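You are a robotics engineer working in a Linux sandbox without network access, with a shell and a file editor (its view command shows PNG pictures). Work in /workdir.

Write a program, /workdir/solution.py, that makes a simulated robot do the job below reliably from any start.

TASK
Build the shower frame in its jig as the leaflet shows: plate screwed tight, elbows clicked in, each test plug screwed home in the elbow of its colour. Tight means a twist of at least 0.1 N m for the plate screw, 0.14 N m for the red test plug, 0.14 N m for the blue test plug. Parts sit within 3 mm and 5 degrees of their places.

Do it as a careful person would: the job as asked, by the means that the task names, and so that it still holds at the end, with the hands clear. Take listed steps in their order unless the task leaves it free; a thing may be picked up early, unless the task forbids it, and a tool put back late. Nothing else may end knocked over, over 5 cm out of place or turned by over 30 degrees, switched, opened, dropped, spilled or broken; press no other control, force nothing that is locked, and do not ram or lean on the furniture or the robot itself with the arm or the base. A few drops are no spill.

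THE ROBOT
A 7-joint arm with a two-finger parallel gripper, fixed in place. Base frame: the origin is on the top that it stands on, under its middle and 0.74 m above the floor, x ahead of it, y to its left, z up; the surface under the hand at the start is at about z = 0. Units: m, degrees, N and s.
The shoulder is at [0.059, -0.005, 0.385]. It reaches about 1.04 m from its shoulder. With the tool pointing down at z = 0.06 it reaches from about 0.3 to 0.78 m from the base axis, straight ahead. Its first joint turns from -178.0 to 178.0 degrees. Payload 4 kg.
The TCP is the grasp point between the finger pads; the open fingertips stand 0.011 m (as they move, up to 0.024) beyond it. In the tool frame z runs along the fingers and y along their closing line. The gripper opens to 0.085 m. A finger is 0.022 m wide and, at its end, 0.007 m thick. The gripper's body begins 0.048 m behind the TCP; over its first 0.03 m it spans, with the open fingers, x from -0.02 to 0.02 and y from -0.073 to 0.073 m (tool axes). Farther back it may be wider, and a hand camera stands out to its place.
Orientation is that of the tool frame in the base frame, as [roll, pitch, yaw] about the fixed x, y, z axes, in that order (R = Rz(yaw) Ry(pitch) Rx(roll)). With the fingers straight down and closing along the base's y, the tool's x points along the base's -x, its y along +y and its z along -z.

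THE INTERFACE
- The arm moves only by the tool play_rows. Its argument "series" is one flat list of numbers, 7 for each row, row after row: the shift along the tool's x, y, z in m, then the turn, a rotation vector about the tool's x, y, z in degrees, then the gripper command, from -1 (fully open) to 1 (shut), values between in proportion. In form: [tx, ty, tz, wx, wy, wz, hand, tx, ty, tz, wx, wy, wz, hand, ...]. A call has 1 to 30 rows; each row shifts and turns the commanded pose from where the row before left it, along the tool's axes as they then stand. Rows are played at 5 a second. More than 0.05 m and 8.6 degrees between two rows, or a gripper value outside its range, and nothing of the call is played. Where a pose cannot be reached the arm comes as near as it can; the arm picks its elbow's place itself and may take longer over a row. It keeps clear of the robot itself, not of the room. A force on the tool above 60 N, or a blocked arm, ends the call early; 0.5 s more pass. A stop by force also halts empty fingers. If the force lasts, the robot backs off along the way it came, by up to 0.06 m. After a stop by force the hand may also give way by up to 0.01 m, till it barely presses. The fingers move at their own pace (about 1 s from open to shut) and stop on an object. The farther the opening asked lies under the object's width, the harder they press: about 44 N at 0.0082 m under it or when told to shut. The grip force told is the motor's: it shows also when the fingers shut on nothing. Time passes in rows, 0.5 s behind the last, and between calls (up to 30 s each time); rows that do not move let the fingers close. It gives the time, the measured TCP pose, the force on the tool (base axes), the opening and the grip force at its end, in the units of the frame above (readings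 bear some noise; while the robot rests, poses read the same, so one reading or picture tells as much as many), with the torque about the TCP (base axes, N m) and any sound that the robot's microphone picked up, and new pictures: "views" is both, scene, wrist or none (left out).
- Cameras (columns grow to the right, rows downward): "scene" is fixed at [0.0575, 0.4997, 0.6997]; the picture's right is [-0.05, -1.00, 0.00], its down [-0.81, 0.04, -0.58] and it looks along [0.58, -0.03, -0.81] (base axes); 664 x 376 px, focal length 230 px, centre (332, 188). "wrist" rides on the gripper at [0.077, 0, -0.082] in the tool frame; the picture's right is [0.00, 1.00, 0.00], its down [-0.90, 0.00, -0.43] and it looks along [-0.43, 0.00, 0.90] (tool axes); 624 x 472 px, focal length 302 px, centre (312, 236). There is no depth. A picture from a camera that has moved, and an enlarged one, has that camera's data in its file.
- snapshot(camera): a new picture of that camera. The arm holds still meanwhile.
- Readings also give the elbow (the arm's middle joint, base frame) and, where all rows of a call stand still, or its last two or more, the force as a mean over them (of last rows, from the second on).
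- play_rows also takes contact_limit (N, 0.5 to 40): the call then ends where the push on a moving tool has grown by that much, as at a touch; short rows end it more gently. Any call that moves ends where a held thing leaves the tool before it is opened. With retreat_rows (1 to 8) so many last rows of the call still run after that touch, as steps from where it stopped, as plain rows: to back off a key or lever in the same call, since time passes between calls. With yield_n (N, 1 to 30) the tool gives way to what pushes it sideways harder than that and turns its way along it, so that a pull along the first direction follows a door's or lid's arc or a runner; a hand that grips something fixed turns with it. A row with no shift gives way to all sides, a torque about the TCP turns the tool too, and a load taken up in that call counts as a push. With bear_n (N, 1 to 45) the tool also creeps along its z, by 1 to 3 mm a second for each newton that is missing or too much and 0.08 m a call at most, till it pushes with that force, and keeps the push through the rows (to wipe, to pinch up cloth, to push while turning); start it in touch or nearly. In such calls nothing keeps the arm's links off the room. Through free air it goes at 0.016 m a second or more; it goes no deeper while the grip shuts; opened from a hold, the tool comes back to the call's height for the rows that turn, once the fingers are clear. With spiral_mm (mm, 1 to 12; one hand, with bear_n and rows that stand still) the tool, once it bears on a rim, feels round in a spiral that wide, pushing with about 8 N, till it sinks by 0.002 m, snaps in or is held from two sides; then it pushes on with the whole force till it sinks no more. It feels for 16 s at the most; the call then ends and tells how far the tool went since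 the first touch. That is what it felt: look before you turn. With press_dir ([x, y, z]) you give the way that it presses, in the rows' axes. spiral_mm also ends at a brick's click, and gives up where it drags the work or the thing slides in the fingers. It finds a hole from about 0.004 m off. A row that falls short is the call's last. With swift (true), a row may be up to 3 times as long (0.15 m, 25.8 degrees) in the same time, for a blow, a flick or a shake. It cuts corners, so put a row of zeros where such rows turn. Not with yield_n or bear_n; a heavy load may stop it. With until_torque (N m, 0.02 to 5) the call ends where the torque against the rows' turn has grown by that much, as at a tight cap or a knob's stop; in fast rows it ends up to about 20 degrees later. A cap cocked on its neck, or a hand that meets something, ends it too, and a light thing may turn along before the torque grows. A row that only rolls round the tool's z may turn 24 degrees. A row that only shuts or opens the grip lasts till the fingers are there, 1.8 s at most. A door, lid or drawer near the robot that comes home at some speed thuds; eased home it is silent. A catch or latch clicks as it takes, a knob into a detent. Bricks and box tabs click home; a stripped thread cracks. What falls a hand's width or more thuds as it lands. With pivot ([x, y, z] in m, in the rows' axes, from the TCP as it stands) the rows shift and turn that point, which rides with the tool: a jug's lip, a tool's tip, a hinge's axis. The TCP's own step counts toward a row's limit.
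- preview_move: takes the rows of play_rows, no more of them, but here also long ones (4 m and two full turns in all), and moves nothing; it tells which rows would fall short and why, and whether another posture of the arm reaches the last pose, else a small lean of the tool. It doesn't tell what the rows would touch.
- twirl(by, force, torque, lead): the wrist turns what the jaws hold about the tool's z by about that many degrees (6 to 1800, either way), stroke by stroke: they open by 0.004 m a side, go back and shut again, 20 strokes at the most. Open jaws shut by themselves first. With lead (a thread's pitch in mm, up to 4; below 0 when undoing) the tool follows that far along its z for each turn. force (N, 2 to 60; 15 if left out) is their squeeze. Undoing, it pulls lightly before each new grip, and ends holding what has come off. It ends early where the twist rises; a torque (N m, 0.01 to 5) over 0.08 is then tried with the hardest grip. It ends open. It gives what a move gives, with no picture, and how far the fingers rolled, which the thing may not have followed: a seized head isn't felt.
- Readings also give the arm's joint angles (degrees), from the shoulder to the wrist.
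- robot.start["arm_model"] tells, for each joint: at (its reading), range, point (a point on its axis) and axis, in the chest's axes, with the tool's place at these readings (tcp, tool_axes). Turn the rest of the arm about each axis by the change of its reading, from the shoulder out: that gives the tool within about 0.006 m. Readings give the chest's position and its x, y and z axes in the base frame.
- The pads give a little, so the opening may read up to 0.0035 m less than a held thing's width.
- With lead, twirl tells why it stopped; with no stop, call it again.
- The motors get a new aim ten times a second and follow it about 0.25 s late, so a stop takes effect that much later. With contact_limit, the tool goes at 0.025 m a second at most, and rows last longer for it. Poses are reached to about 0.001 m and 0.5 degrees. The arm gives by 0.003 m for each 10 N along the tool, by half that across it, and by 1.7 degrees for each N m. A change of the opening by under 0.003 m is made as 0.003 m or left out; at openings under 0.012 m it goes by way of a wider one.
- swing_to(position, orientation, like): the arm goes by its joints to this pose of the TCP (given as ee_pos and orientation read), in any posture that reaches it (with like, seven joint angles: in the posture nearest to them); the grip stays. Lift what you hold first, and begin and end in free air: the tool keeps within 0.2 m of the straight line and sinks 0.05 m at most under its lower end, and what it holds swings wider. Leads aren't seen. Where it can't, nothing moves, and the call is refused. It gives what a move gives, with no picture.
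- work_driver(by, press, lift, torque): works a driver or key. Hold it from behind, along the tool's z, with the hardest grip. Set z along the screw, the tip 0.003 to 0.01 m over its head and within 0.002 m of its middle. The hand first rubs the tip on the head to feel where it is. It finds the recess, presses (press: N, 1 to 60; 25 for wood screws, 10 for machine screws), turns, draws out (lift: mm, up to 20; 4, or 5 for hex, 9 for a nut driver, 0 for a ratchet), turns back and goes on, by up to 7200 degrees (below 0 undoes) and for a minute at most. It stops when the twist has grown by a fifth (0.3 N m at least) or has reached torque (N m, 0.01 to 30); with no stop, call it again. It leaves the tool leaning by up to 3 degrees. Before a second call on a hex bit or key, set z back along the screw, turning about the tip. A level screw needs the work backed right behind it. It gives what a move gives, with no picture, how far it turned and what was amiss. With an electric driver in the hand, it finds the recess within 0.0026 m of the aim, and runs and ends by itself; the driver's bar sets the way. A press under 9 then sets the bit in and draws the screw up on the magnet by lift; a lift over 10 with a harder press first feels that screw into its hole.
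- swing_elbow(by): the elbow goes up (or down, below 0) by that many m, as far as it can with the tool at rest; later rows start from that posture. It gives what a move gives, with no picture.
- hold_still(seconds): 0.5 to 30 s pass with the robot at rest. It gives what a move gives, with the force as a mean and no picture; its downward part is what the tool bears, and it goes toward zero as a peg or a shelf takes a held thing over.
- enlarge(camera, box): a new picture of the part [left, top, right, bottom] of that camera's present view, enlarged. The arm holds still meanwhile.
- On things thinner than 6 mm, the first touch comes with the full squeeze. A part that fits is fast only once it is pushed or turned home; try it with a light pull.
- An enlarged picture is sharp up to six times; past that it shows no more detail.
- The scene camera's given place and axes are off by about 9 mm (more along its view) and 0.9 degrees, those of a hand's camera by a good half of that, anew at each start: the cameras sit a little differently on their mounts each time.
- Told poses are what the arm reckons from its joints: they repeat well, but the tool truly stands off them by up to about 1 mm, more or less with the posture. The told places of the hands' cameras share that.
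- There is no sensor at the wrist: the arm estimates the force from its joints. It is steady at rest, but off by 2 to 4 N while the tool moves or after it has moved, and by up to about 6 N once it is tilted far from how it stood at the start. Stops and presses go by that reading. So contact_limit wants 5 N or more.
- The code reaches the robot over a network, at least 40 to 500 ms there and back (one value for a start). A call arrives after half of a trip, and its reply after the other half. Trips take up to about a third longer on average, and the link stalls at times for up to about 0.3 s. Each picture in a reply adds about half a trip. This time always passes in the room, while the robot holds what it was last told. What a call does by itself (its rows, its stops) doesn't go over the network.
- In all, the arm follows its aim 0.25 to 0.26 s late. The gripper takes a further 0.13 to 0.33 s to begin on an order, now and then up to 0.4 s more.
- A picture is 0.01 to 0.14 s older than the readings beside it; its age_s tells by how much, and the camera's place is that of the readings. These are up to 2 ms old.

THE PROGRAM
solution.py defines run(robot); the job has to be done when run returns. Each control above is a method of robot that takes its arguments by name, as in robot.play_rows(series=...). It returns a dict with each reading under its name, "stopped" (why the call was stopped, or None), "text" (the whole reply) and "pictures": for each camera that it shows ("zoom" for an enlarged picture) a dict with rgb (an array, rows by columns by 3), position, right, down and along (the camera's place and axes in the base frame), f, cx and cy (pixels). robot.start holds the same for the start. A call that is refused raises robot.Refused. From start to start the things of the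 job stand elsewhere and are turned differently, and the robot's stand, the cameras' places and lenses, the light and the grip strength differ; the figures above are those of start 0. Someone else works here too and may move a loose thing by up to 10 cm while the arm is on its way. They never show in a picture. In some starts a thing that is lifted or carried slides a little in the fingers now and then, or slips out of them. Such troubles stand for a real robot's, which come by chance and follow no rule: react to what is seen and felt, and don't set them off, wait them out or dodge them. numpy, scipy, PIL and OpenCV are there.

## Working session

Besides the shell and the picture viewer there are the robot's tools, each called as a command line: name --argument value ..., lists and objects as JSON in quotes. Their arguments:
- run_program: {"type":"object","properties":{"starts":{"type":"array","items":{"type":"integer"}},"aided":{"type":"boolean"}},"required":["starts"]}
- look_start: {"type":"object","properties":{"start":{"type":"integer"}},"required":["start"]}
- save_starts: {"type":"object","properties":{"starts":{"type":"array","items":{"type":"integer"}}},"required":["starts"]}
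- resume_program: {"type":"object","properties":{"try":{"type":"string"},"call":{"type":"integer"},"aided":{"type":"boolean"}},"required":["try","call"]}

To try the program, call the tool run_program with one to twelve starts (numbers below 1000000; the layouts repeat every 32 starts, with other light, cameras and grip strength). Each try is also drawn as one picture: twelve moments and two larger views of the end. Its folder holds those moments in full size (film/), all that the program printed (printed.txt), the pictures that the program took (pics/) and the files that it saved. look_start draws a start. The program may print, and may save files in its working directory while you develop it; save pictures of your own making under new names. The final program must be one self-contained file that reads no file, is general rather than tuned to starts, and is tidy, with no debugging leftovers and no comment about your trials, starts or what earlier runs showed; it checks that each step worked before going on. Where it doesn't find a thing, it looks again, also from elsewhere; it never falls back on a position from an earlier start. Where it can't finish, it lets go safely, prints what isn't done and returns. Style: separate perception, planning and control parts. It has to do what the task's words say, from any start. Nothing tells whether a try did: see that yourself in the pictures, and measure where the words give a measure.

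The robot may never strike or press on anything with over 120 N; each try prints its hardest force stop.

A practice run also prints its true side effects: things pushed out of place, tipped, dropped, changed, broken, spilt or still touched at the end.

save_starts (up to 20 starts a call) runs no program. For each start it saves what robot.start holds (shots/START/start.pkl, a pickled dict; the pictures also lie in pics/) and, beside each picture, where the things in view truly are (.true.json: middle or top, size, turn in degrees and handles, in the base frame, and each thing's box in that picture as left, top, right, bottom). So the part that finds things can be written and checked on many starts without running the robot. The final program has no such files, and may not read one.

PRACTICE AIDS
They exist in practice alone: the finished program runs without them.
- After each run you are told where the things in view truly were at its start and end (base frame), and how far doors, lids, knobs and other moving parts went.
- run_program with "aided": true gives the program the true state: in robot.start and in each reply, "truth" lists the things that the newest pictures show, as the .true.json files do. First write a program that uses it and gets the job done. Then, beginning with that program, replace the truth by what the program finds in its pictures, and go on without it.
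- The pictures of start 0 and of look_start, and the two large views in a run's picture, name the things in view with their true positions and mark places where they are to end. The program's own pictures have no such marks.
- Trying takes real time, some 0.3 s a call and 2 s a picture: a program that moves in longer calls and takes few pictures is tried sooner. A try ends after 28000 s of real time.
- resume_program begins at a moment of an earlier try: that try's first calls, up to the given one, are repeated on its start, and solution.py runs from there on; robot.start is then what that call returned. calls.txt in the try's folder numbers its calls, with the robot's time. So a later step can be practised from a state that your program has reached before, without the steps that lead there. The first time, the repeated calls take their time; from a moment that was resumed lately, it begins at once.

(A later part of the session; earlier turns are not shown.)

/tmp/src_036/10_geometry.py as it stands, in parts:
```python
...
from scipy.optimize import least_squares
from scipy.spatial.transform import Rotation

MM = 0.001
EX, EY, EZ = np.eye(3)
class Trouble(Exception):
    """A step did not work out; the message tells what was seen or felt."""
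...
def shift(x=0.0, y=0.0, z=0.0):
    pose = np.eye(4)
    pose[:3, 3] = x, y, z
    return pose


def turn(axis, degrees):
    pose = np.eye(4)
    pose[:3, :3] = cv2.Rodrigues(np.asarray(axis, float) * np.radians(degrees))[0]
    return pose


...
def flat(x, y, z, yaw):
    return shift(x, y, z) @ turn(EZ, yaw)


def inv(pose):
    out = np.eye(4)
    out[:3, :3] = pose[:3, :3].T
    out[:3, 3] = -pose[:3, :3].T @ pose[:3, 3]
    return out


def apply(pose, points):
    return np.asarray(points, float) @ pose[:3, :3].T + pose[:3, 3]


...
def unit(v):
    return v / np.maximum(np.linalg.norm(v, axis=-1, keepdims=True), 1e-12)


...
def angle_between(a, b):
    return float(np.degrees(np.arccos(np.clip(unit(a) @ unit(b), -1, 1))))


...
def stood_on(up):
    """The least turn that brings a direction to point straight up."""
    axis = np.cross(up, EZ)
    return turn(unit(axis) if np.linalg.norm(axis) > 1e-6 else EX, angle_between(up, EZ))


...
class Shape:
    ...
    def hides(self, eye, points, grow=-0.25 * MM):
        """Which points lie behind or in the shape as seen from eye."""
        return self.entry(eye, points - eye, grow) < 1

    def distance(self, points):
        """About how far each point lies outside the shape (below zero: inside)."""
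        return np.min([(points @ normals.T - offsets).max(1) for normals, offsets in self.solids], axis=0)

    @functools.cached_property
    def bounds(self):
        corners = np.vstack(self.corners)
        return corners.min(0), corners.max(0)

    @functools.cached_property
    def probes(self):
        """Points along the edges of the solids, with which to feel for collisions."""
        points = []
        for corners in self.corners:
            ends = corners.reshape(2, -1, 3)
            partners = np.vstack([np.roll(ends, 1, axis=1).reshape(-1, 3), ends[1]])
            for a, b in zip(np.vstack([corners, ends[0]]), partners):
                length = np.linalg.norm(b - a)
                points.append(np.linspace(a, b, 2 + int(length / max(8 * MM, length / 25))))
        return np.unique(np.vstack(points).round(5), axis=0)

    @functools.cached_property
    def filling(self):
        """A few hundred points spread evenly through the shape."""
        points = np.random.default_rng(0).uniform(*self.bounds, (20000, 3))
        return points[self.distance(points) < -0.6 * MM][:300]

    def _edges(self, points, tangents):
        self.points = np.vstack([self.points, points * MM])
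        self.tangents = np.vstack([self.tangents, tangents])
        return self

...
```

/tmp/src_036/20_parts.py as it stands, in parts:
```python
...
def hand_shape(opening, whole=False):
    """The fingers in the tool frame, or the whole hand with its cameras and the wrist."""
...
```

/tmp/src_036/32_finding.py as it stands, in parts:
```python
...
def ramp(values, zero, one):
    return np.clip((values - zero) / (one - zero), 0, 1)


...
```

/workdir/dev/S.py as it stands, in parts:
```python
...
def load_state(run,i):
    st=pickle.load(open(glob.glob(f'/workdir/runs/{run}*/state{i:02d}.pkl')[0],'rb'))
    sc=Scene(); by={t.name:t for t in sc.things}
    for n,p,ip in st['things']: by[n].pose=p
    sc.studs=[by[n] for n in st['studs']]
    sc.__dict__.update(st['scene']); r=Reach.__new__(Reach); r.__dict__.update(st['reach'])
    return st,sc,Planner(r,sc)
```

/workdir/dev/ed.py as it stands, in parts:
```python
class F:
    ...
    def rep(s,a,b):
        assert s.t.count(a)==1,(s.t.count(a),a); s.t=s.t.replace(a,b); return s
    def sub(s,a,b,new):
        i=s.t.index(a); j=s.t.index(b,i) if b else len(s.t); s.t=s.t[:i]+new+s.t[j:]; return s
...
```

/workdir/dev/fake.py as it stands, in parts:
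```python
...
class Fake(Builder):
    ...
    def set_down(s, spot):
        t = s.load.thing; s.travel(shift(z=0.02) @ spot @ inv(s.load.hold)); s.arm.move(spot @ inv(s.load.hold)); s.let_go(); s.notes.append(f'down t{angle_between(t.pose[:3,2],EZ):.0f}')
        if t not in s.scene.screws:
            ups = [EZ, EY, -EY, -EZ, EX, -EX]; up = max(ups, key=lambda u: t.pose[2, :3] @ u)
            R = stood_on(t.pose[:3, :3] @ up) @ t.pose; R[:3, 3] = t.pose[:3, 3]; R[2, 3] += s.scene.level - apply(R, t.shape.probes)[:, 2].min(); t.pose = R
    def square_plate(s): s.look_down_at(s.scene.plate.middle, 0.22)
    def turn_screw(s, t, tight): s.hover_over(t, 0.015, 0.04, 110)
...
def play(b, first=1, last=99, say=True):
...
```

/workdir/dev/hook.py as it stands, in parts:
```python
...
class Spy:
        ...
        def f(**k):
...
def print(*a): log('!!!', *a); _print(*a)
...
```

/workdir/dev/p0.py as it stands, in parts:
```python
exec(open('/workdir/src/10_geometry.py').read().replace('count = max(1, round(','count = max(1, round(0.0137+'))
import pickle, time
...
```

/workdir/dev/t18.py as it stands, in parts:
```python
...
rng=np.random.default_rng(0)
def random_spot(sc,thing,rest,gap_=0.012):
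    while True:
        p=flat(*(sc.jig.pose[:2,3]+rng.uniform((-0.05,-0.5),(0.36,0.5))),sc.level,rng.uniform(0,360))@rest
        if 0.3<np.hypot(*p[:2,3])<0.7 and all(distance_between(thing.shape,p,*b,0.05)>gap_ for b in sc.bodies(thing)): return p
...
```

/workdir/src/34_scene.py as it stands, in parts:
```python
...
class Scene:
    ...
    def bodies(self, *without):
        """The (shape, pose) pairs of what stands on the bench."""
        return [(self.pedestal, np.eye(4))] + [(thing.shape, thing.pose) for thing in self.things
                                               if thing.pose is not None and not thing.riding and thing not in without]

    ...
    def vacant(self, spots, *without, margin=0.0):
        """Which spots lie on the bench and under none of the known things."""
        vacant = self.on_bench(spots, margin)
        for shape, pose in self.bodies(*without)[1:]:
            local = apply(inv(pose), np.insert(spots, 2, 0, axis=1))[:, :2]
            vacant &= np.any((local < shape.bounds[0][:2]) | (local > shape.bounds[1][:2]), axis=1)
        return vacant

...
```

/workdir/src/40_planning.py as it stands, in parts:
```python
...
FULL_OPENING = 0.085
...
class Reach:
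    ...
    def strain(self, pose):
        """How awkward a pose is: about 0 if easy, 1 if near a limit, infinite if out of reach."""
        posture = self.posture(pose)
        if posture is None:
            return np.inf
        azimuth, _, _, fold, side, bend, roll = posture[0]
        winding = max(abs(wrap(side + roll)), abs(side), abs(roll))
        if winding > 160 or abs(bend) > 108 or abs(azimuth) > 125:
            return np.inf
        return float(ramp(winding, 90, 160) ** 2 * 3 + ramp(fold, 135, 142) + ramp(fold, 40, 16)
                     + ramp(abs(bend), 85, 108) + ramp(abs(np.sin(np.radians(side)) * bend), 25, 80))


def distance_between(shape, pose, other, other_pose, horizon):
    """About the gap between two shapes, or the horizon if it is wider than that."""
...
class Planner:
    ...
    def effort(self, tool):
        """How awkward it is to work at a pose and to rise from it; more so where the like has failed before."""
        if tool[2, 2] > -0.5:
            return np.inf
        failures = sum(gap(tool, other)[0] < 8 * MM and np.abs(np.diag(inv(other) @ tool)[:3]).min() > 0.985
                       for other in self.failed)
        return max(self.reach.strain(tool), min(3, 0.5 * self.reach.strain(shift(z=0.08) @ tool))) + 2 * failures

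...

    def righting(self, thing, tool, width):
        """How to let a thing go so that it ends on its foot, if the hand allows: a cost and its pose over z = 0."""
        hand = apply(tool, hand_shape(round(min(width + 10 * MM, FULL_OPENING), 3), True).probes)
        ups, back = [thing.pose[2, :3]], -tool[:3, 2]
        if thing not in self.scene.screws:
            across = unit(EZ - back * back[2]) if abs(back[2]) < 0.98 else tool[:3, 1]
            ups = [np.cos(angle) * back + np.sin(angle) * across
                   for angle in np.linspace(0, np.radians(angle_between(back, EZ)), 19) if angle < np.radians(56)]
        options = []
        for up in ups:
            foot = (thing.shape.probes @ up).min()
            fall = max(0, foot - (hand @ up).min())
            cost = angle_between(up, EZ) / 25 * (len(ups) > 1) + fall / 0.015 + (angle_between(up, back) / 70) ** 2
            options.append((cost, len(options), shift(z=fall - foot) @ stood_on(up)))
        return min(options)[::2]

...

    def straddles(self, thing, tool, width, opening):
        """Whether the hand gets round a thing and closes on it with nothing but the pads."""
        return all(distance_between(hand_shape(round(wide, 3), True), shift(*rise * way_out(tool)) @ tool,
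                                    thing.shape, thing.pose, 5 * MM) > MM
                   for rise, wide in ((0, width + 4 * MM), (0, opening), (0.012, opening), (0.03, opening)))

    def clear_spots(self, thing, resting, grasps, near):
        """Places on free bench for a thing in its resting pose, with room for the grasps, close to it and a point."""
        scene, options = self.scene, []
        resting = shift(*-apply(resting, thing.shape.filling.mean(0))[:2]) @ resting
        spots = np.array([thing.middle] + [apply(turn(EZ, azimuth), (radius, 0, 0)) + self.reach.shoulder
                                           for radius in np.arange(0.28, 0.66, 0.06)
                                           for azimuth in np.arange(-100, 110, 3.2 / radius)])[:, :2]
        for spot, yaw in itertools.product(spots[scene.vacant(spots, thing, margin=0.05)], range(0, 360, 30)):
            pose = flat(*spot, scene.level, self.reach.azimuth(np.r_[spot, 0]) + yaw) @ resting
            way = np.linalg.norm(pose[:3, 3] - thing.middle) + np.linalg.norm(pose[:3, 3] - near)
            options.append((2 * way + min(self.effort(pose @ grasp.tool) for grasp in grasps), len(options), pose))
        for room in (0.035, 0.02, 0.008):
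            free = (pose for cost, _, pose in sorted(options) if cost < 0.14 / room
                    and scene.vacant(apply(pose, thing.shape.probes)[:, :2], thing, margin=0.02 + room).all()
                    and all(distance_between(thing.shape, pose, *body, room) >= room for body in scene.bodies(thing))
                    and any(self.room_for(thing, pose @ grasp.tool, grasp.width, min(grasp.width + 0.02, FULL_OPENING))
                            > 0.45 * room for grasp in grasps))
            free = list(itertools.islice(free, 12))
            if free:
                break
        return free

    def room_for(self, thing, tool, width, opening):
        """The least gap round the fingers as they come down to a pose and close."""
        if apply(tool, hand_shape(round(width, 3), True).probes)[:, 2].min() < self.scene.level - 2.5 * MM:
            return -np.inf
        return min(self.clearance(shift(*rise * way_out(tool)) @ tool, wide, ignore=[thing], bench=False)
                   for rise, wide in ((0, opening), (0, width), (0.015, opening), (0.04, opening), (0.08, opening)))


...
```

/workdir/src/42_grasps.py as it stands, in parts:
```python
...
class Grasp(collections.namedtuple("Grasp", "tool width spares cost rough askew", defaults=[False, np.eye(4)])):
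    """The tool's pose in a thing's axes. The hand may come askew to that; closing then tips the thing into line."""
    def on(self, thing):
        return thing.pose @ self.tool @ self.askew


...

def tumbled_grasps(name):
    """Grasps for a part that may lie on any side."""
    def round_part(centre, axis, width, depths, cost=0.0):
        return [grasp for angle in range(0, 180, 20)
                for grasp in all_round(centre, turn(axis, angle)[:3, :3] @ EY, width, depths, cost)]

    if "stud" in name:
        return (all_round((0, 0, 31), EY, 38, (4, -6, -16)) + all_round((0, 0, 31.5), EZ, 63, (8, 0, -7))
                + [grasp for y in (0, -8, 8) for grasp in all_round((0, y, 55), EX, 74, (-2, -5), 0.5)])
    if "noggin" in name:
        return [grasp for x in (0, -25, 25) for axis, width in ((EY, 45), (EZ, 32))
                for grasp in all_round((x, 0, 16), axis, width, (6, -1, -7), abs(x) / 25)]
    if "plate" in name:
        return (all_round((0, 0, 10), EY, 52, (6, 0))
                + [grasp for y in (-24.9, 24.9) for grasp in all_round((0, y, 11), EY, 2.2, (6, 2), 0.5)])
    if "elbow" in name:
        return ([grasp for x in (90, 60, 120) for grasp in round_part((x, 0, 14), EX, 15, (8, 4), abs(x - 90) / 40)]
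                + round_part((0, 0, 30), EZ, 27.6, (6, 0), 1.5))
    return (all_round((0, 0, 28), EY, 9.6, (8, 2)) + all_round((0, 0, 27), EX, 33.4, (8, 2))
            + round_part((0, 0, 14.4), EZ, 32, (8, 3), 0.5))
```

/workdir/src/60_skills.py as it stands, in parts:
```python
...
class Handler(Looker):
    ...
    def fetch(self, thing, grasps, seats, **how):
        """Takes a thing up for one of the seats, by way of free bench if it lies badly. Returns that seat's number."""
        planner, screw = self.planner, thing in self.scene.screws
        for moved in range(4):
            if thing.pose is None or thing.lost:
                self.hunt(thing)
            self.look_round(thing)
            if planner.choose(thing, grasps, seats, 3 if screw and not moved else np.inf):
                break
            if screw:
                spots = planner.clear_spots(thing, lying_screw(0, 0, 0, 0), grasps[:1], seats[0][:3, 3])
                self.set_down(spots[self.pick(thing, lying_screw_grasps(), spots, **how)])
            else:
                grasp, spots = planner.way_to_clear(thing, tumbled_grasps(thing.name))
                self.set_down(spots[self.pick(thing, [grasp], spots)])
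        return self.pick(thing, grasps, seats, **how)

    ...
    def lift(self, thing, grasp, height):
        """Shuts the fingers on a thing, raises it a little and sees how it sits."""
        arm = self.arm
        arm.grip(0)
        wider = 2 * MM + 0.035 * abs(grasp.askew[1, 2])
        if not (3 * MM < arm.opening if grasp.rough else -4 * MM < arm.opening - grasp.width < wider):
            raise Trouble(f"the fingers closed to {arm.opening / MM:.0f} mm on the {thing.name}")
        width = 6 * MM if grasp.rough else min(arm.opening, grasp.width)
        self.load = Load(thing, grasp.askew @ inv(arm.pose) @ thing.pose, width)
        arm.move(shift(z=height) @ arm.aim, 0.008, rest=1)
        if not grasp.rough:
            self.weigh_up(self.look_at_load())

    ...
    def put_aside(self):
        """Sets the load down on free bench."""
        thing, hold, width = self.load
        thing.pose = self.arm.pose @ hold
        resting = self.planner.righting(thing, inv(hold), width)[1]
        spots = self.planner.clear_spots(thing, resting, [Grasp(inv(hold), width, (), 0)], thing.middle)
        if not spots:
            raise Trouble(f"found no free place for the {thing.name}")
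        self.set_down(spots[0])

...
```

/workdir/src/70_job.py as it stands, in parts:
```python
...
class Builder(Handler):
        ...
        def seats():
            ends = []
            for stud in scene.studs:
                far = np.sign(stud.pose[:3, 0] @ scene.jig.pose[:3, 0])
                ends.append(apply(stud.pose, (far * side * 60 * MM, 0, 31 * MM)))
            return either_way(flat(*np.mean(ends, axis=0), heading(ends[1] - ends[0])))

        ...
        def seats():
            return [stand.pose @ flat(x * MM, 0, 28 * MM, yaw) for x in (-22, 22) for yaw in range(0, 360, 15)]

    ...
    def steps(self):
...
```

```bash
cd /workdir/dev; cat > /tmp/e.py <<'E'
from ed import F
with F('src/10_geometry.py') as f:
    f.rep("from scipy.spatial.transform", "from scipy.spatial import ConvexHull\nfrom scipy.spatial.transform")
    f.rep('''    def _edges(self, points''','''    @functools.cached_property
    def faces(self):
        """The outward normals of the convex hull, each divided by its face's distance from the middle of mass."""
        planes = ConvexHull(np.vstack(self.corners) - self.filling.mean(0)).equations
        return planes[:, :3] / -planes[:, 3:]

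    def toppled(self, ups):
        """The directions of the shape that end upward when it is let go on a level top with the given ones upward."""
        for _ in range(8):
            ups = -unit(self.faces[(ups @ self.faces.T).argmin(-1)])
        return ups

    def _edges(self, points''')
with F('src/40_planning.py') as f:
    f.rep("or abs(azimuth) > 125:", "or not -150 < azimuth < 115:")
    f.rep("+ ramp(abs(bend), 85, 108) + ramp(abs(np.sin(np.radians(side)) * bend), 25, 80))",
          "+ ramp(abs(bend), 85, 108) + ramp(abs(np.sin(np.radians(side)) * bend), 25, 80)\n                     + 2 * ramp(abs(azimuth + 10), 85, 125))")
    f.rep("if tool[2, 2] > -0.5:", "if tool[2, 2] > -0.28:")
    f.sub('    def righting(self', '    def straddles', '''    def release(self, thing, grasp):
        """How to let a thing go so that it ends as upright as may be: a cost, its pose over z = 0, and which way ends up."""
        shape, back, sides = thing.shape, -grasp.tool[:3, 2], grasp.tool[:3, :2].T
        leans = np.radians(np.arange(0, 73, 6))[:, None, None]
        across = unit(np.vstack([sides, -sides, EZ - back * back[2] + 1e-4 * sides[1]]))
        ups = (np.cos(leans) * back + np.sin(leans) * across).reshape(-1, 3)
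        ups = np.vstack([ups, EZ]) if angle_between(back, EZ) < 72 else ups
        ups = thing.pose[2:3, :3] if thing in self.scene.screws else ups
        ends = shape.toppled(unit(ups + 0.15 * unit(back - ups * (ups @ back)[:, None] + 1e-6)))
        hand = apply(grasp.tool, hand_shape(round(min(grasp.width + 10 * MM, FULL_OPENING), 3), True).probes)
        feet = (shape.probes @ ups.T).min(0)
        falls = np.maximum(0, feet - (hand @ ups.T).min(0))
        left, tips, leaning = (np.degrees(np.arccos(cosine.clip(-1, 1))) for cosine in (ends[:, 2], (ends * ups).sum(1), ups @ back))
        costs = (left > 15) * (4 + left / 25) + tips / 25 + falls / 0.01 + (leaning / 50) ** 2 + (ups @ sides[1]) ** 2
        best = costs.argmin()
        return costs[best], shift(z=falls[best] - feet[best]) @ stood_on(ups[best]), ends[best]

    def rightings(self, thing, up):
        """The best few grasps with which to go on righting a thing that lies on the bench with a direction upward."""
        foot, options = (thing.shape.probes @ up).min(), []
        for grasp in tumbled_grasps(thing.name):
            lean = angle_between(up, -grasp.tool[:3, 2])
            if lean < 52 and (apply(grasp.tool, hand_shape(round(grasp.width, 3), True).probes) @ up).min() > foot:
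                options.append((self.release(thing, grasp)[0] + grasp.cost + (lean / 50) ** 2, len(options), grasp))
        return [grasp for cost, _, grasp in sorted(options)[:8] if cost < min(options)[0] + 2]

    def places_to_release(self, thing, grasp):
        """Poses over free bench at which to let a thing go, so that it ends on its foot or can be righted from there."""
        _, released, up = self.release(thing, grasp)
        needs = [[grasp]]
        if angle_between(up, EZ) > 15 and thing not in self.scene.screws:
            rested = stood_on(released[:3, :3] @ up) @ released
            rested[:2, 3] += (apply(released, thing.shape.filling) - apply(rested, thing.shape.filling)).mean(0)[:2]
            rested[2, 3] -= apply(rested, thing.shape.probes)[:, 2].min()
            needs.append([then._replace(tool=inv(released) @ rested @ then.tool) for then in self.rightings(thing, up)])
        return self.clear_spots(thing, released, [grasps for grasps in needs if grasps], thing.middle)

    def way_to_clear(self, thing):
        """A grasp with which a badly lying thing can be taken to free bench, and the places for it there."""
        options = []
        for grasp in tumbled_grasps(thing.name):
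            tool = grasp.on(thing)
            if tool[2, 2] < -0.55 and np.isfinite(self.effort(tool)):
                cost = self.release(thing, grasp)[0] + grasp.cost + self.effort(tool) + 2 * (1 + tool[2, 2])
                options.append((cost, len(options), grasp))
        for _, _, grasp in sorted(options):
            tool = grasp.on(thing)
            for spare in grasp.spares:
                opening = min(grasp.width + 2 * spare, FULL_OPENING)
                if self.straddles(thing, tool, grasp.width, opening) and self.room_for(thing, tool, grasp.width, opening) > 2 * MM:
                    grasp = grasp._replace(spares=[spare])
                    spots = self.places_to_release(thing, grasp)
                    if spots:
                        return grasp, spots
                    break
        raise Trouble(f"found no way to take the {thing.name}")

''')
    f.sub('    def clear_spots(self', '    def room_for', '''    def clear_spots(self, thing, resting, needs, near):
        """Places on free bench for a thing in its resting pose, close to it and a point.

        Each of the needs is a list of grasps, of which one has to be possible there.
        """
        def has_room(pose, grasp, room):
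            tool, opening = pose @ grasp.tool, min(grasp.width + 0.02, FULL_OPENING)
            return self.effort(tool) < 0.08 / room and self.room_for(thing, tool, grasp.width, opening) > 0.6 * room

        scene, options = self.scene, []
        resting = shift(*-apply(resting, thing.shape.filling.mean(0))[:2]) @ resting
        spots = np.array([thing.middle] + [apply(turn(EZ, azimuth), (radius, 0, 0)) + self.reach.shoulder
                                           for radius in np.arange(0.28, 0.66, 0.06)
                                           for azimuth in np.arange(-100, 100, 3.2 / radius)])[:, :2]
        for spot, yaw in itertools.product(spots[scene.vacant(spots, thing, margin=0.05)], range(0, 360, 30)):
            pose = flat(*spot, scene.level, self.reach.azimuth(np.r_[spot, 0]) + yaw) @ resting
            if scene.vacant(apply(pose, thing.shape.filling)[:, :2], thing, margin=0.04).all():
                way = np.linalg.norm(pose[:3, 3] - thing.middle) + np.linalg.norm(pose[:3, 3] - near)
                effort = sum(min(self.effort(pose @ grasp.tool) for grasp in grasps[:3]) for grasps in needs)
                options.append((2 * way + effort, len(options), pose))
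        for room in (0.035, 0.02, 0.008):
            free = (pose for cost, _, pose in sorted(options) if cost < 0.16 / room
                    and all(distance_between(thing.shape, pose, *body, room) >= room for body in scene.bodies(thing))
                    and all(any(has_room(pose, grasp, room) for grasp in grasps) for grasps in needs))
            free = list(itertools.islice(free, 6))
            if free:
                break
        return free

''')
with F('src/42_grasps.py') as f:
    f.rep('def tumbled_grasps(name):', '@functools.cache\ndef tumbled_grasps(name):')
with F('src/60_skills.py') as f:
    f.rep("grasps[:1], seats[0][:3, 3])", "[grasps[:1]], seats[0][:3, 3])")
    f.rep("planner.way_to_clear(thing, tumbled_grasps(thing.name))", "planner.way_to_clear(thing)")
    f.rep('''        resting = self.planner.righting(thing, inv(hold), width)[1]
        spots = self.planner.clear_spots(thing, resting, [Grasp(inv(hold), width, (), 0)], thing.middle)
''','''        spots = self.planner.places_to_release(thing, Grasp(inv(hold), width, (), 0))
''')
    f.rep('''        wider = 2 * MM + 0.035 * abs(grasp.askew[1, 2])
        if not (3 * MM < arm.opening if grasp.rough else -4 * MM < arm.opening - grasp.width < wider):
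''','''        tumbled = thing not in self.scene.screws and angle_between(thing.pose[:3, 2], EZ) > 15
        wider = 2 * MM + 3 * MM * tumbled + 0.035 * abs(grasp.askew[1, 2])
        if not (3 * MM < arm.opening if grasp.rough else -4 * MM < arm.opening - grasp.width < wider):
            thing.lost = tumbled
''')
with F('dev/fake.py') as f:
    f.sub("            ups = [EZ", "    def square_plate", '''            up = t.shape.toppled(unit(t.pose[2, :3] + np.random.normal(0, 0.04, 3))); mid = t.middle
            R = stood_on(t.pose[:3, :3] @ up) @ t.pose; t.pose = R; R[:2, 3] += (mid - t.middle)[:2] + np.random.normal(0, 0.005, 2) * (angle_between(up, EZ) > 15)
            R[2, 3] += s.scene.level - apply(R, t.shape.probes)[:, 2].min(); s.notes.append(f'>{angle_between(up, EZ):.0f}')
''')
E
PYTHONPATH=. python /tmp/e.py; python -V; sed -n 67,70p ../src/10_geometry.py
cat > t28.py <<'E'
# tumbled parts on the bench, with perfect perception
from t18 import *
import collections as C
seed=int(sys.argv[1]); rng=np.random.default_rng(seed); np.random.seed(seed); import t18; t18.rng=rng
runs=[d.split('/')[-2] for d in glob.glob('/workdir/runs/0[34][3689 5]*/state01.pkl')]
kinds=sys.argv[3:] or ['stud','noggin','plate','elbow','plug']
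for k in range(int(sys.argv[2])):
    run=runs[rng.integers(len(runs))]; kind=kinds[k%len(kinds)]
    st,sc,pl=load_state(run,1)
    if any(t.pose is None for t in sc.things if t not in sc.screws): continue
    b=Fake(sc,pl,st); b.arm.swings=0; i={'stud':1,'noggin':3,'plate':5,'elbow':13,'plug':15}[kind]
    J=sc.jig.pose
    for t,x,y,z,yaw,when in [(sc.studs[0],0,-135,15,0,1),(sc.studs[1],0,135,15,0,2),(sc.drilled_noggin,60,0,46,90,3),(sc.clip_noggin,-60,0,46,90,4),(sc.plate,60,0,78,-90,5),(sc.elbows['red'],60,75,81,180,13),(sc.elbows['blue'],60,-75,81,180,14)]:
        if when<i: t.pose=J@flat(x*MM,y*MM,z*MM,yaw)
    t={'stud':sc.studs[0],'noggin':sc.drilled_noggin,'plate':sc.plate,'elbow':sc.elbows['red'],'plug':sc.plugs['red']}[kind]
    while True:
        up=t.shape.toppled(unit(rng.normal(0,1,3)))
        if angle_between(up,EZ)>15 and (abs(up[0])<0.9 or kind=='plug'): break
    rest=stood_on(up); rest=shift(*-apply(rest,t.shape.filling.mean(0))[:2],-apply(rest,t.shape.probes)[:,2].min())@rest
    t.pose=random_spot(sc,t,rest); t0=time.process_time(); mid=t.middle
    print(run,kind,f't{angle_between(up,EZ):.0f}',(mid[:2]*1e3).round(),end=' ')
    ok=play(b,i,i,False) if 0 else None
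    S.fit=nofit
    try: b.steps()[i][1](); res='ok'
    except Exception as e: res='FAIL '+repr(e)+str([f.name for f in traceback.extract_tb(e.__traceback__)][2:])
    print(res,f'cpu{time.process_time()-t0:.0f}',' '.join(n.replace('lift ','').replace('down ','') for n in b.notes if n!='hunt'),flush=True)
E
(timeout 500 python t28.py 1 15 > /tmp/f1.txt 2>&1 &); timeout 500 python t28.py 2 15 > /tmp/f2.txt 2>&1; sleep 15; cat /tmp/f1.txt /tmp/f2.txt | cut -c1-220
```

```text
Python 3.13.15

def unit(v):
    return v / np.maximum(np.linalg.norm(v, axis=-1, keepdims=True), 1e-12)

036_start118 stud t180 [496. 484.] ok cpu5 c1.7 e1.4 t63 >0 c0.5 e0.8
039_start141 noggin t90 [353. 506.] ok cpu4 c0.0 e0.0 t42 >0 c0.0 e0.0
036_start127 plate t180 [ 491. -306.] ok cpu5 c0.0 e0.1 t78 >0 c0.0 e0.0
039_start141 elbow t97 [338. 502.] ok cpu5 c0.0 e0.4 t31 >0 c0.0 e0.0
033_start103 plug t66 [ 528. -157.] ok cpu5 c1.0 e0.3
045_start149 stud t180 [359. 468.] ok cpu5 c1.7 e0.9 t63 >0 c0.5 e0.4
039_start148 noggin t180 [ 558. -310.] ok cpu8 c1.0 e0.0 t75 >0 c0.0 e0.0
036_start121 plate t90 [ 461. -137.] FAIL Trouble('found no way to take the mixer plate')['install', 'fetch', 'way_to_clear'] cpu0 
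033_start106 elbow t97 [530. 510.] ok cpu5 c0.0 e0.3 t33 >0 c0.0 e0.6
045_start146 plug t66 [254. 542.] ok cpu2 c1.7 e0.7
045_start146 stud t180 [ 263. -216.] ok cpu6 c1.7 e0.1 t63 >0 c0.5 e0.0
036_start122 noggin t180 [ 552. -407.] ok cpu6 c1.0 e0.1 t75 >0 c0.0 e0.0
036_start121 plate t90 [270. 550.] FAIL Trouble('found no way to take the mixer plate')['install', 'fetch', 'way_to_clear'] cpu0 
045_start149 elbow t97 [326. 436.] ok cpu4 c0.0 e0.2 t30 >0 c0.0 e0.0
036_start126 plug t91 [433. 465.] ok cpu5 c0.5 e0.0 t13 >0 c0.0 e0.0
045_start149 stud t180 [ 398. -510.] FAIL Trouble('found no way to take the second stud')['fit_stud', 'install', 'fetch', 'way_to_clear'] cpu1 
045_start146 noggin t180 [250. 609.] FAIL NoWay('found no free way for the hand')['install', 'line_up', 'travel', 'route'] cpu5 c1.0 e1.6 t75 >0 c0.0 e0.2
038_start132 plate t180 [299. 484.] ok cpu4 c0.0 e0.0 t78 >0 c0.0 e0.3
033_start107 elbow t176 [403. 552.] ok cpu6 c0.0 e1.0 t69 >0 c0.0 e0.0
036_start125 plug t66 [414. 395.] ok cpu10 c1.4 e1.2
036_start122 stud t90 [637. 328.] ok cpu13 c0.0 e0.0 t24 >0 c0.0 e0.0
038_start136 noggin t90 [ 510. -241.] ok cpu5 c0.0 e0.0 t42 >0 c0.0 e0.0
038_start135 plate t90 [ 596. -159.] FAIL Trouble('found no way to take the mixer plate')['install', 'fetch', 'way_to_clear'] cpu0 
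033_start100 elbow t97 [437. 521.] ok cpu4 c0.0 e0.3 t31 >0 c0.0 e0.0
045_start149 plug t119 [448. 187.] ok cpu8 c0.0 e0.0 t123 >119 c0.5 e0.3 t15 >0 c0.0 e0.0
045_start156 stud t90 [ 560. -242.] ok cpu5 c0.0 e0.0 t24 >0 c0.5 e0.0
045_start146 noggin t90 [306. 538.] ok cpu4 c0.0 e0.0 t42 >0 c0.0 e0.0
038_start133 plate t180 [449. 521.] ok cpu4 c0.0 e0.0 t78 >0 c0.0 e0.0
039_start139 elbow t97 [ 632. -169.] ok cpu5 c0.0 e0.0 t31 >0 c0.0 e0.6
036_start119 plug t91 [ 579. -274.] ok cpu16 c0.5 e0.1 t16 >0 c0.0 e0.0
```

```bash
cd /workdir && wc -l src/*.py && ls dev && ls | head -50
```

```text
   244 src/10_geometry.py
   159 src/20_parts.py
    50 src/22_patterns.py
   240 src/30_perception.py
   114 src/32_finding.py
   118 src/33_tumbled.py
   136 src/34_scene.py
   376 src/40_planning.py
   115 src/42_grasps.py
   110 src/50_control.py
   380 src/60_skills.py
   370 src/70_job.py
  2412 total
D.py
F.py
H
L
R
S.py
ba0.py
build.py
drill.py
e1.py
e10.py
e11.py
e12.py
e13.py
e14.py
e15.py
e16.py
e2.py
e3.py
e4.py
e5.py
e6.py
e7.py
e8.py
e9.py
ed.py
fake.py
hook.py
inject.py
kin0.py
lib0.py
m1.py
m2.py
m3.py
m4.py
mont.py
mount0.pkl
p0.py
st.py
t1.py
t10.py
t11.py
t12.py
t13.py
t14.py
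t15.py
t16.py
t17.py
t18.py
t19.py
t2.py
t20.py
t21.py
t22.py
t23.py
t24.py
t25.py
t26.py
t27.py
t28.py
t3.py
t3b.py
t4.py
t5.py
t6.py
t7.py
t7b.py
t8.py
t9.py
x1.py
dev
pics
runs
shots
solution.py
src
start0
```

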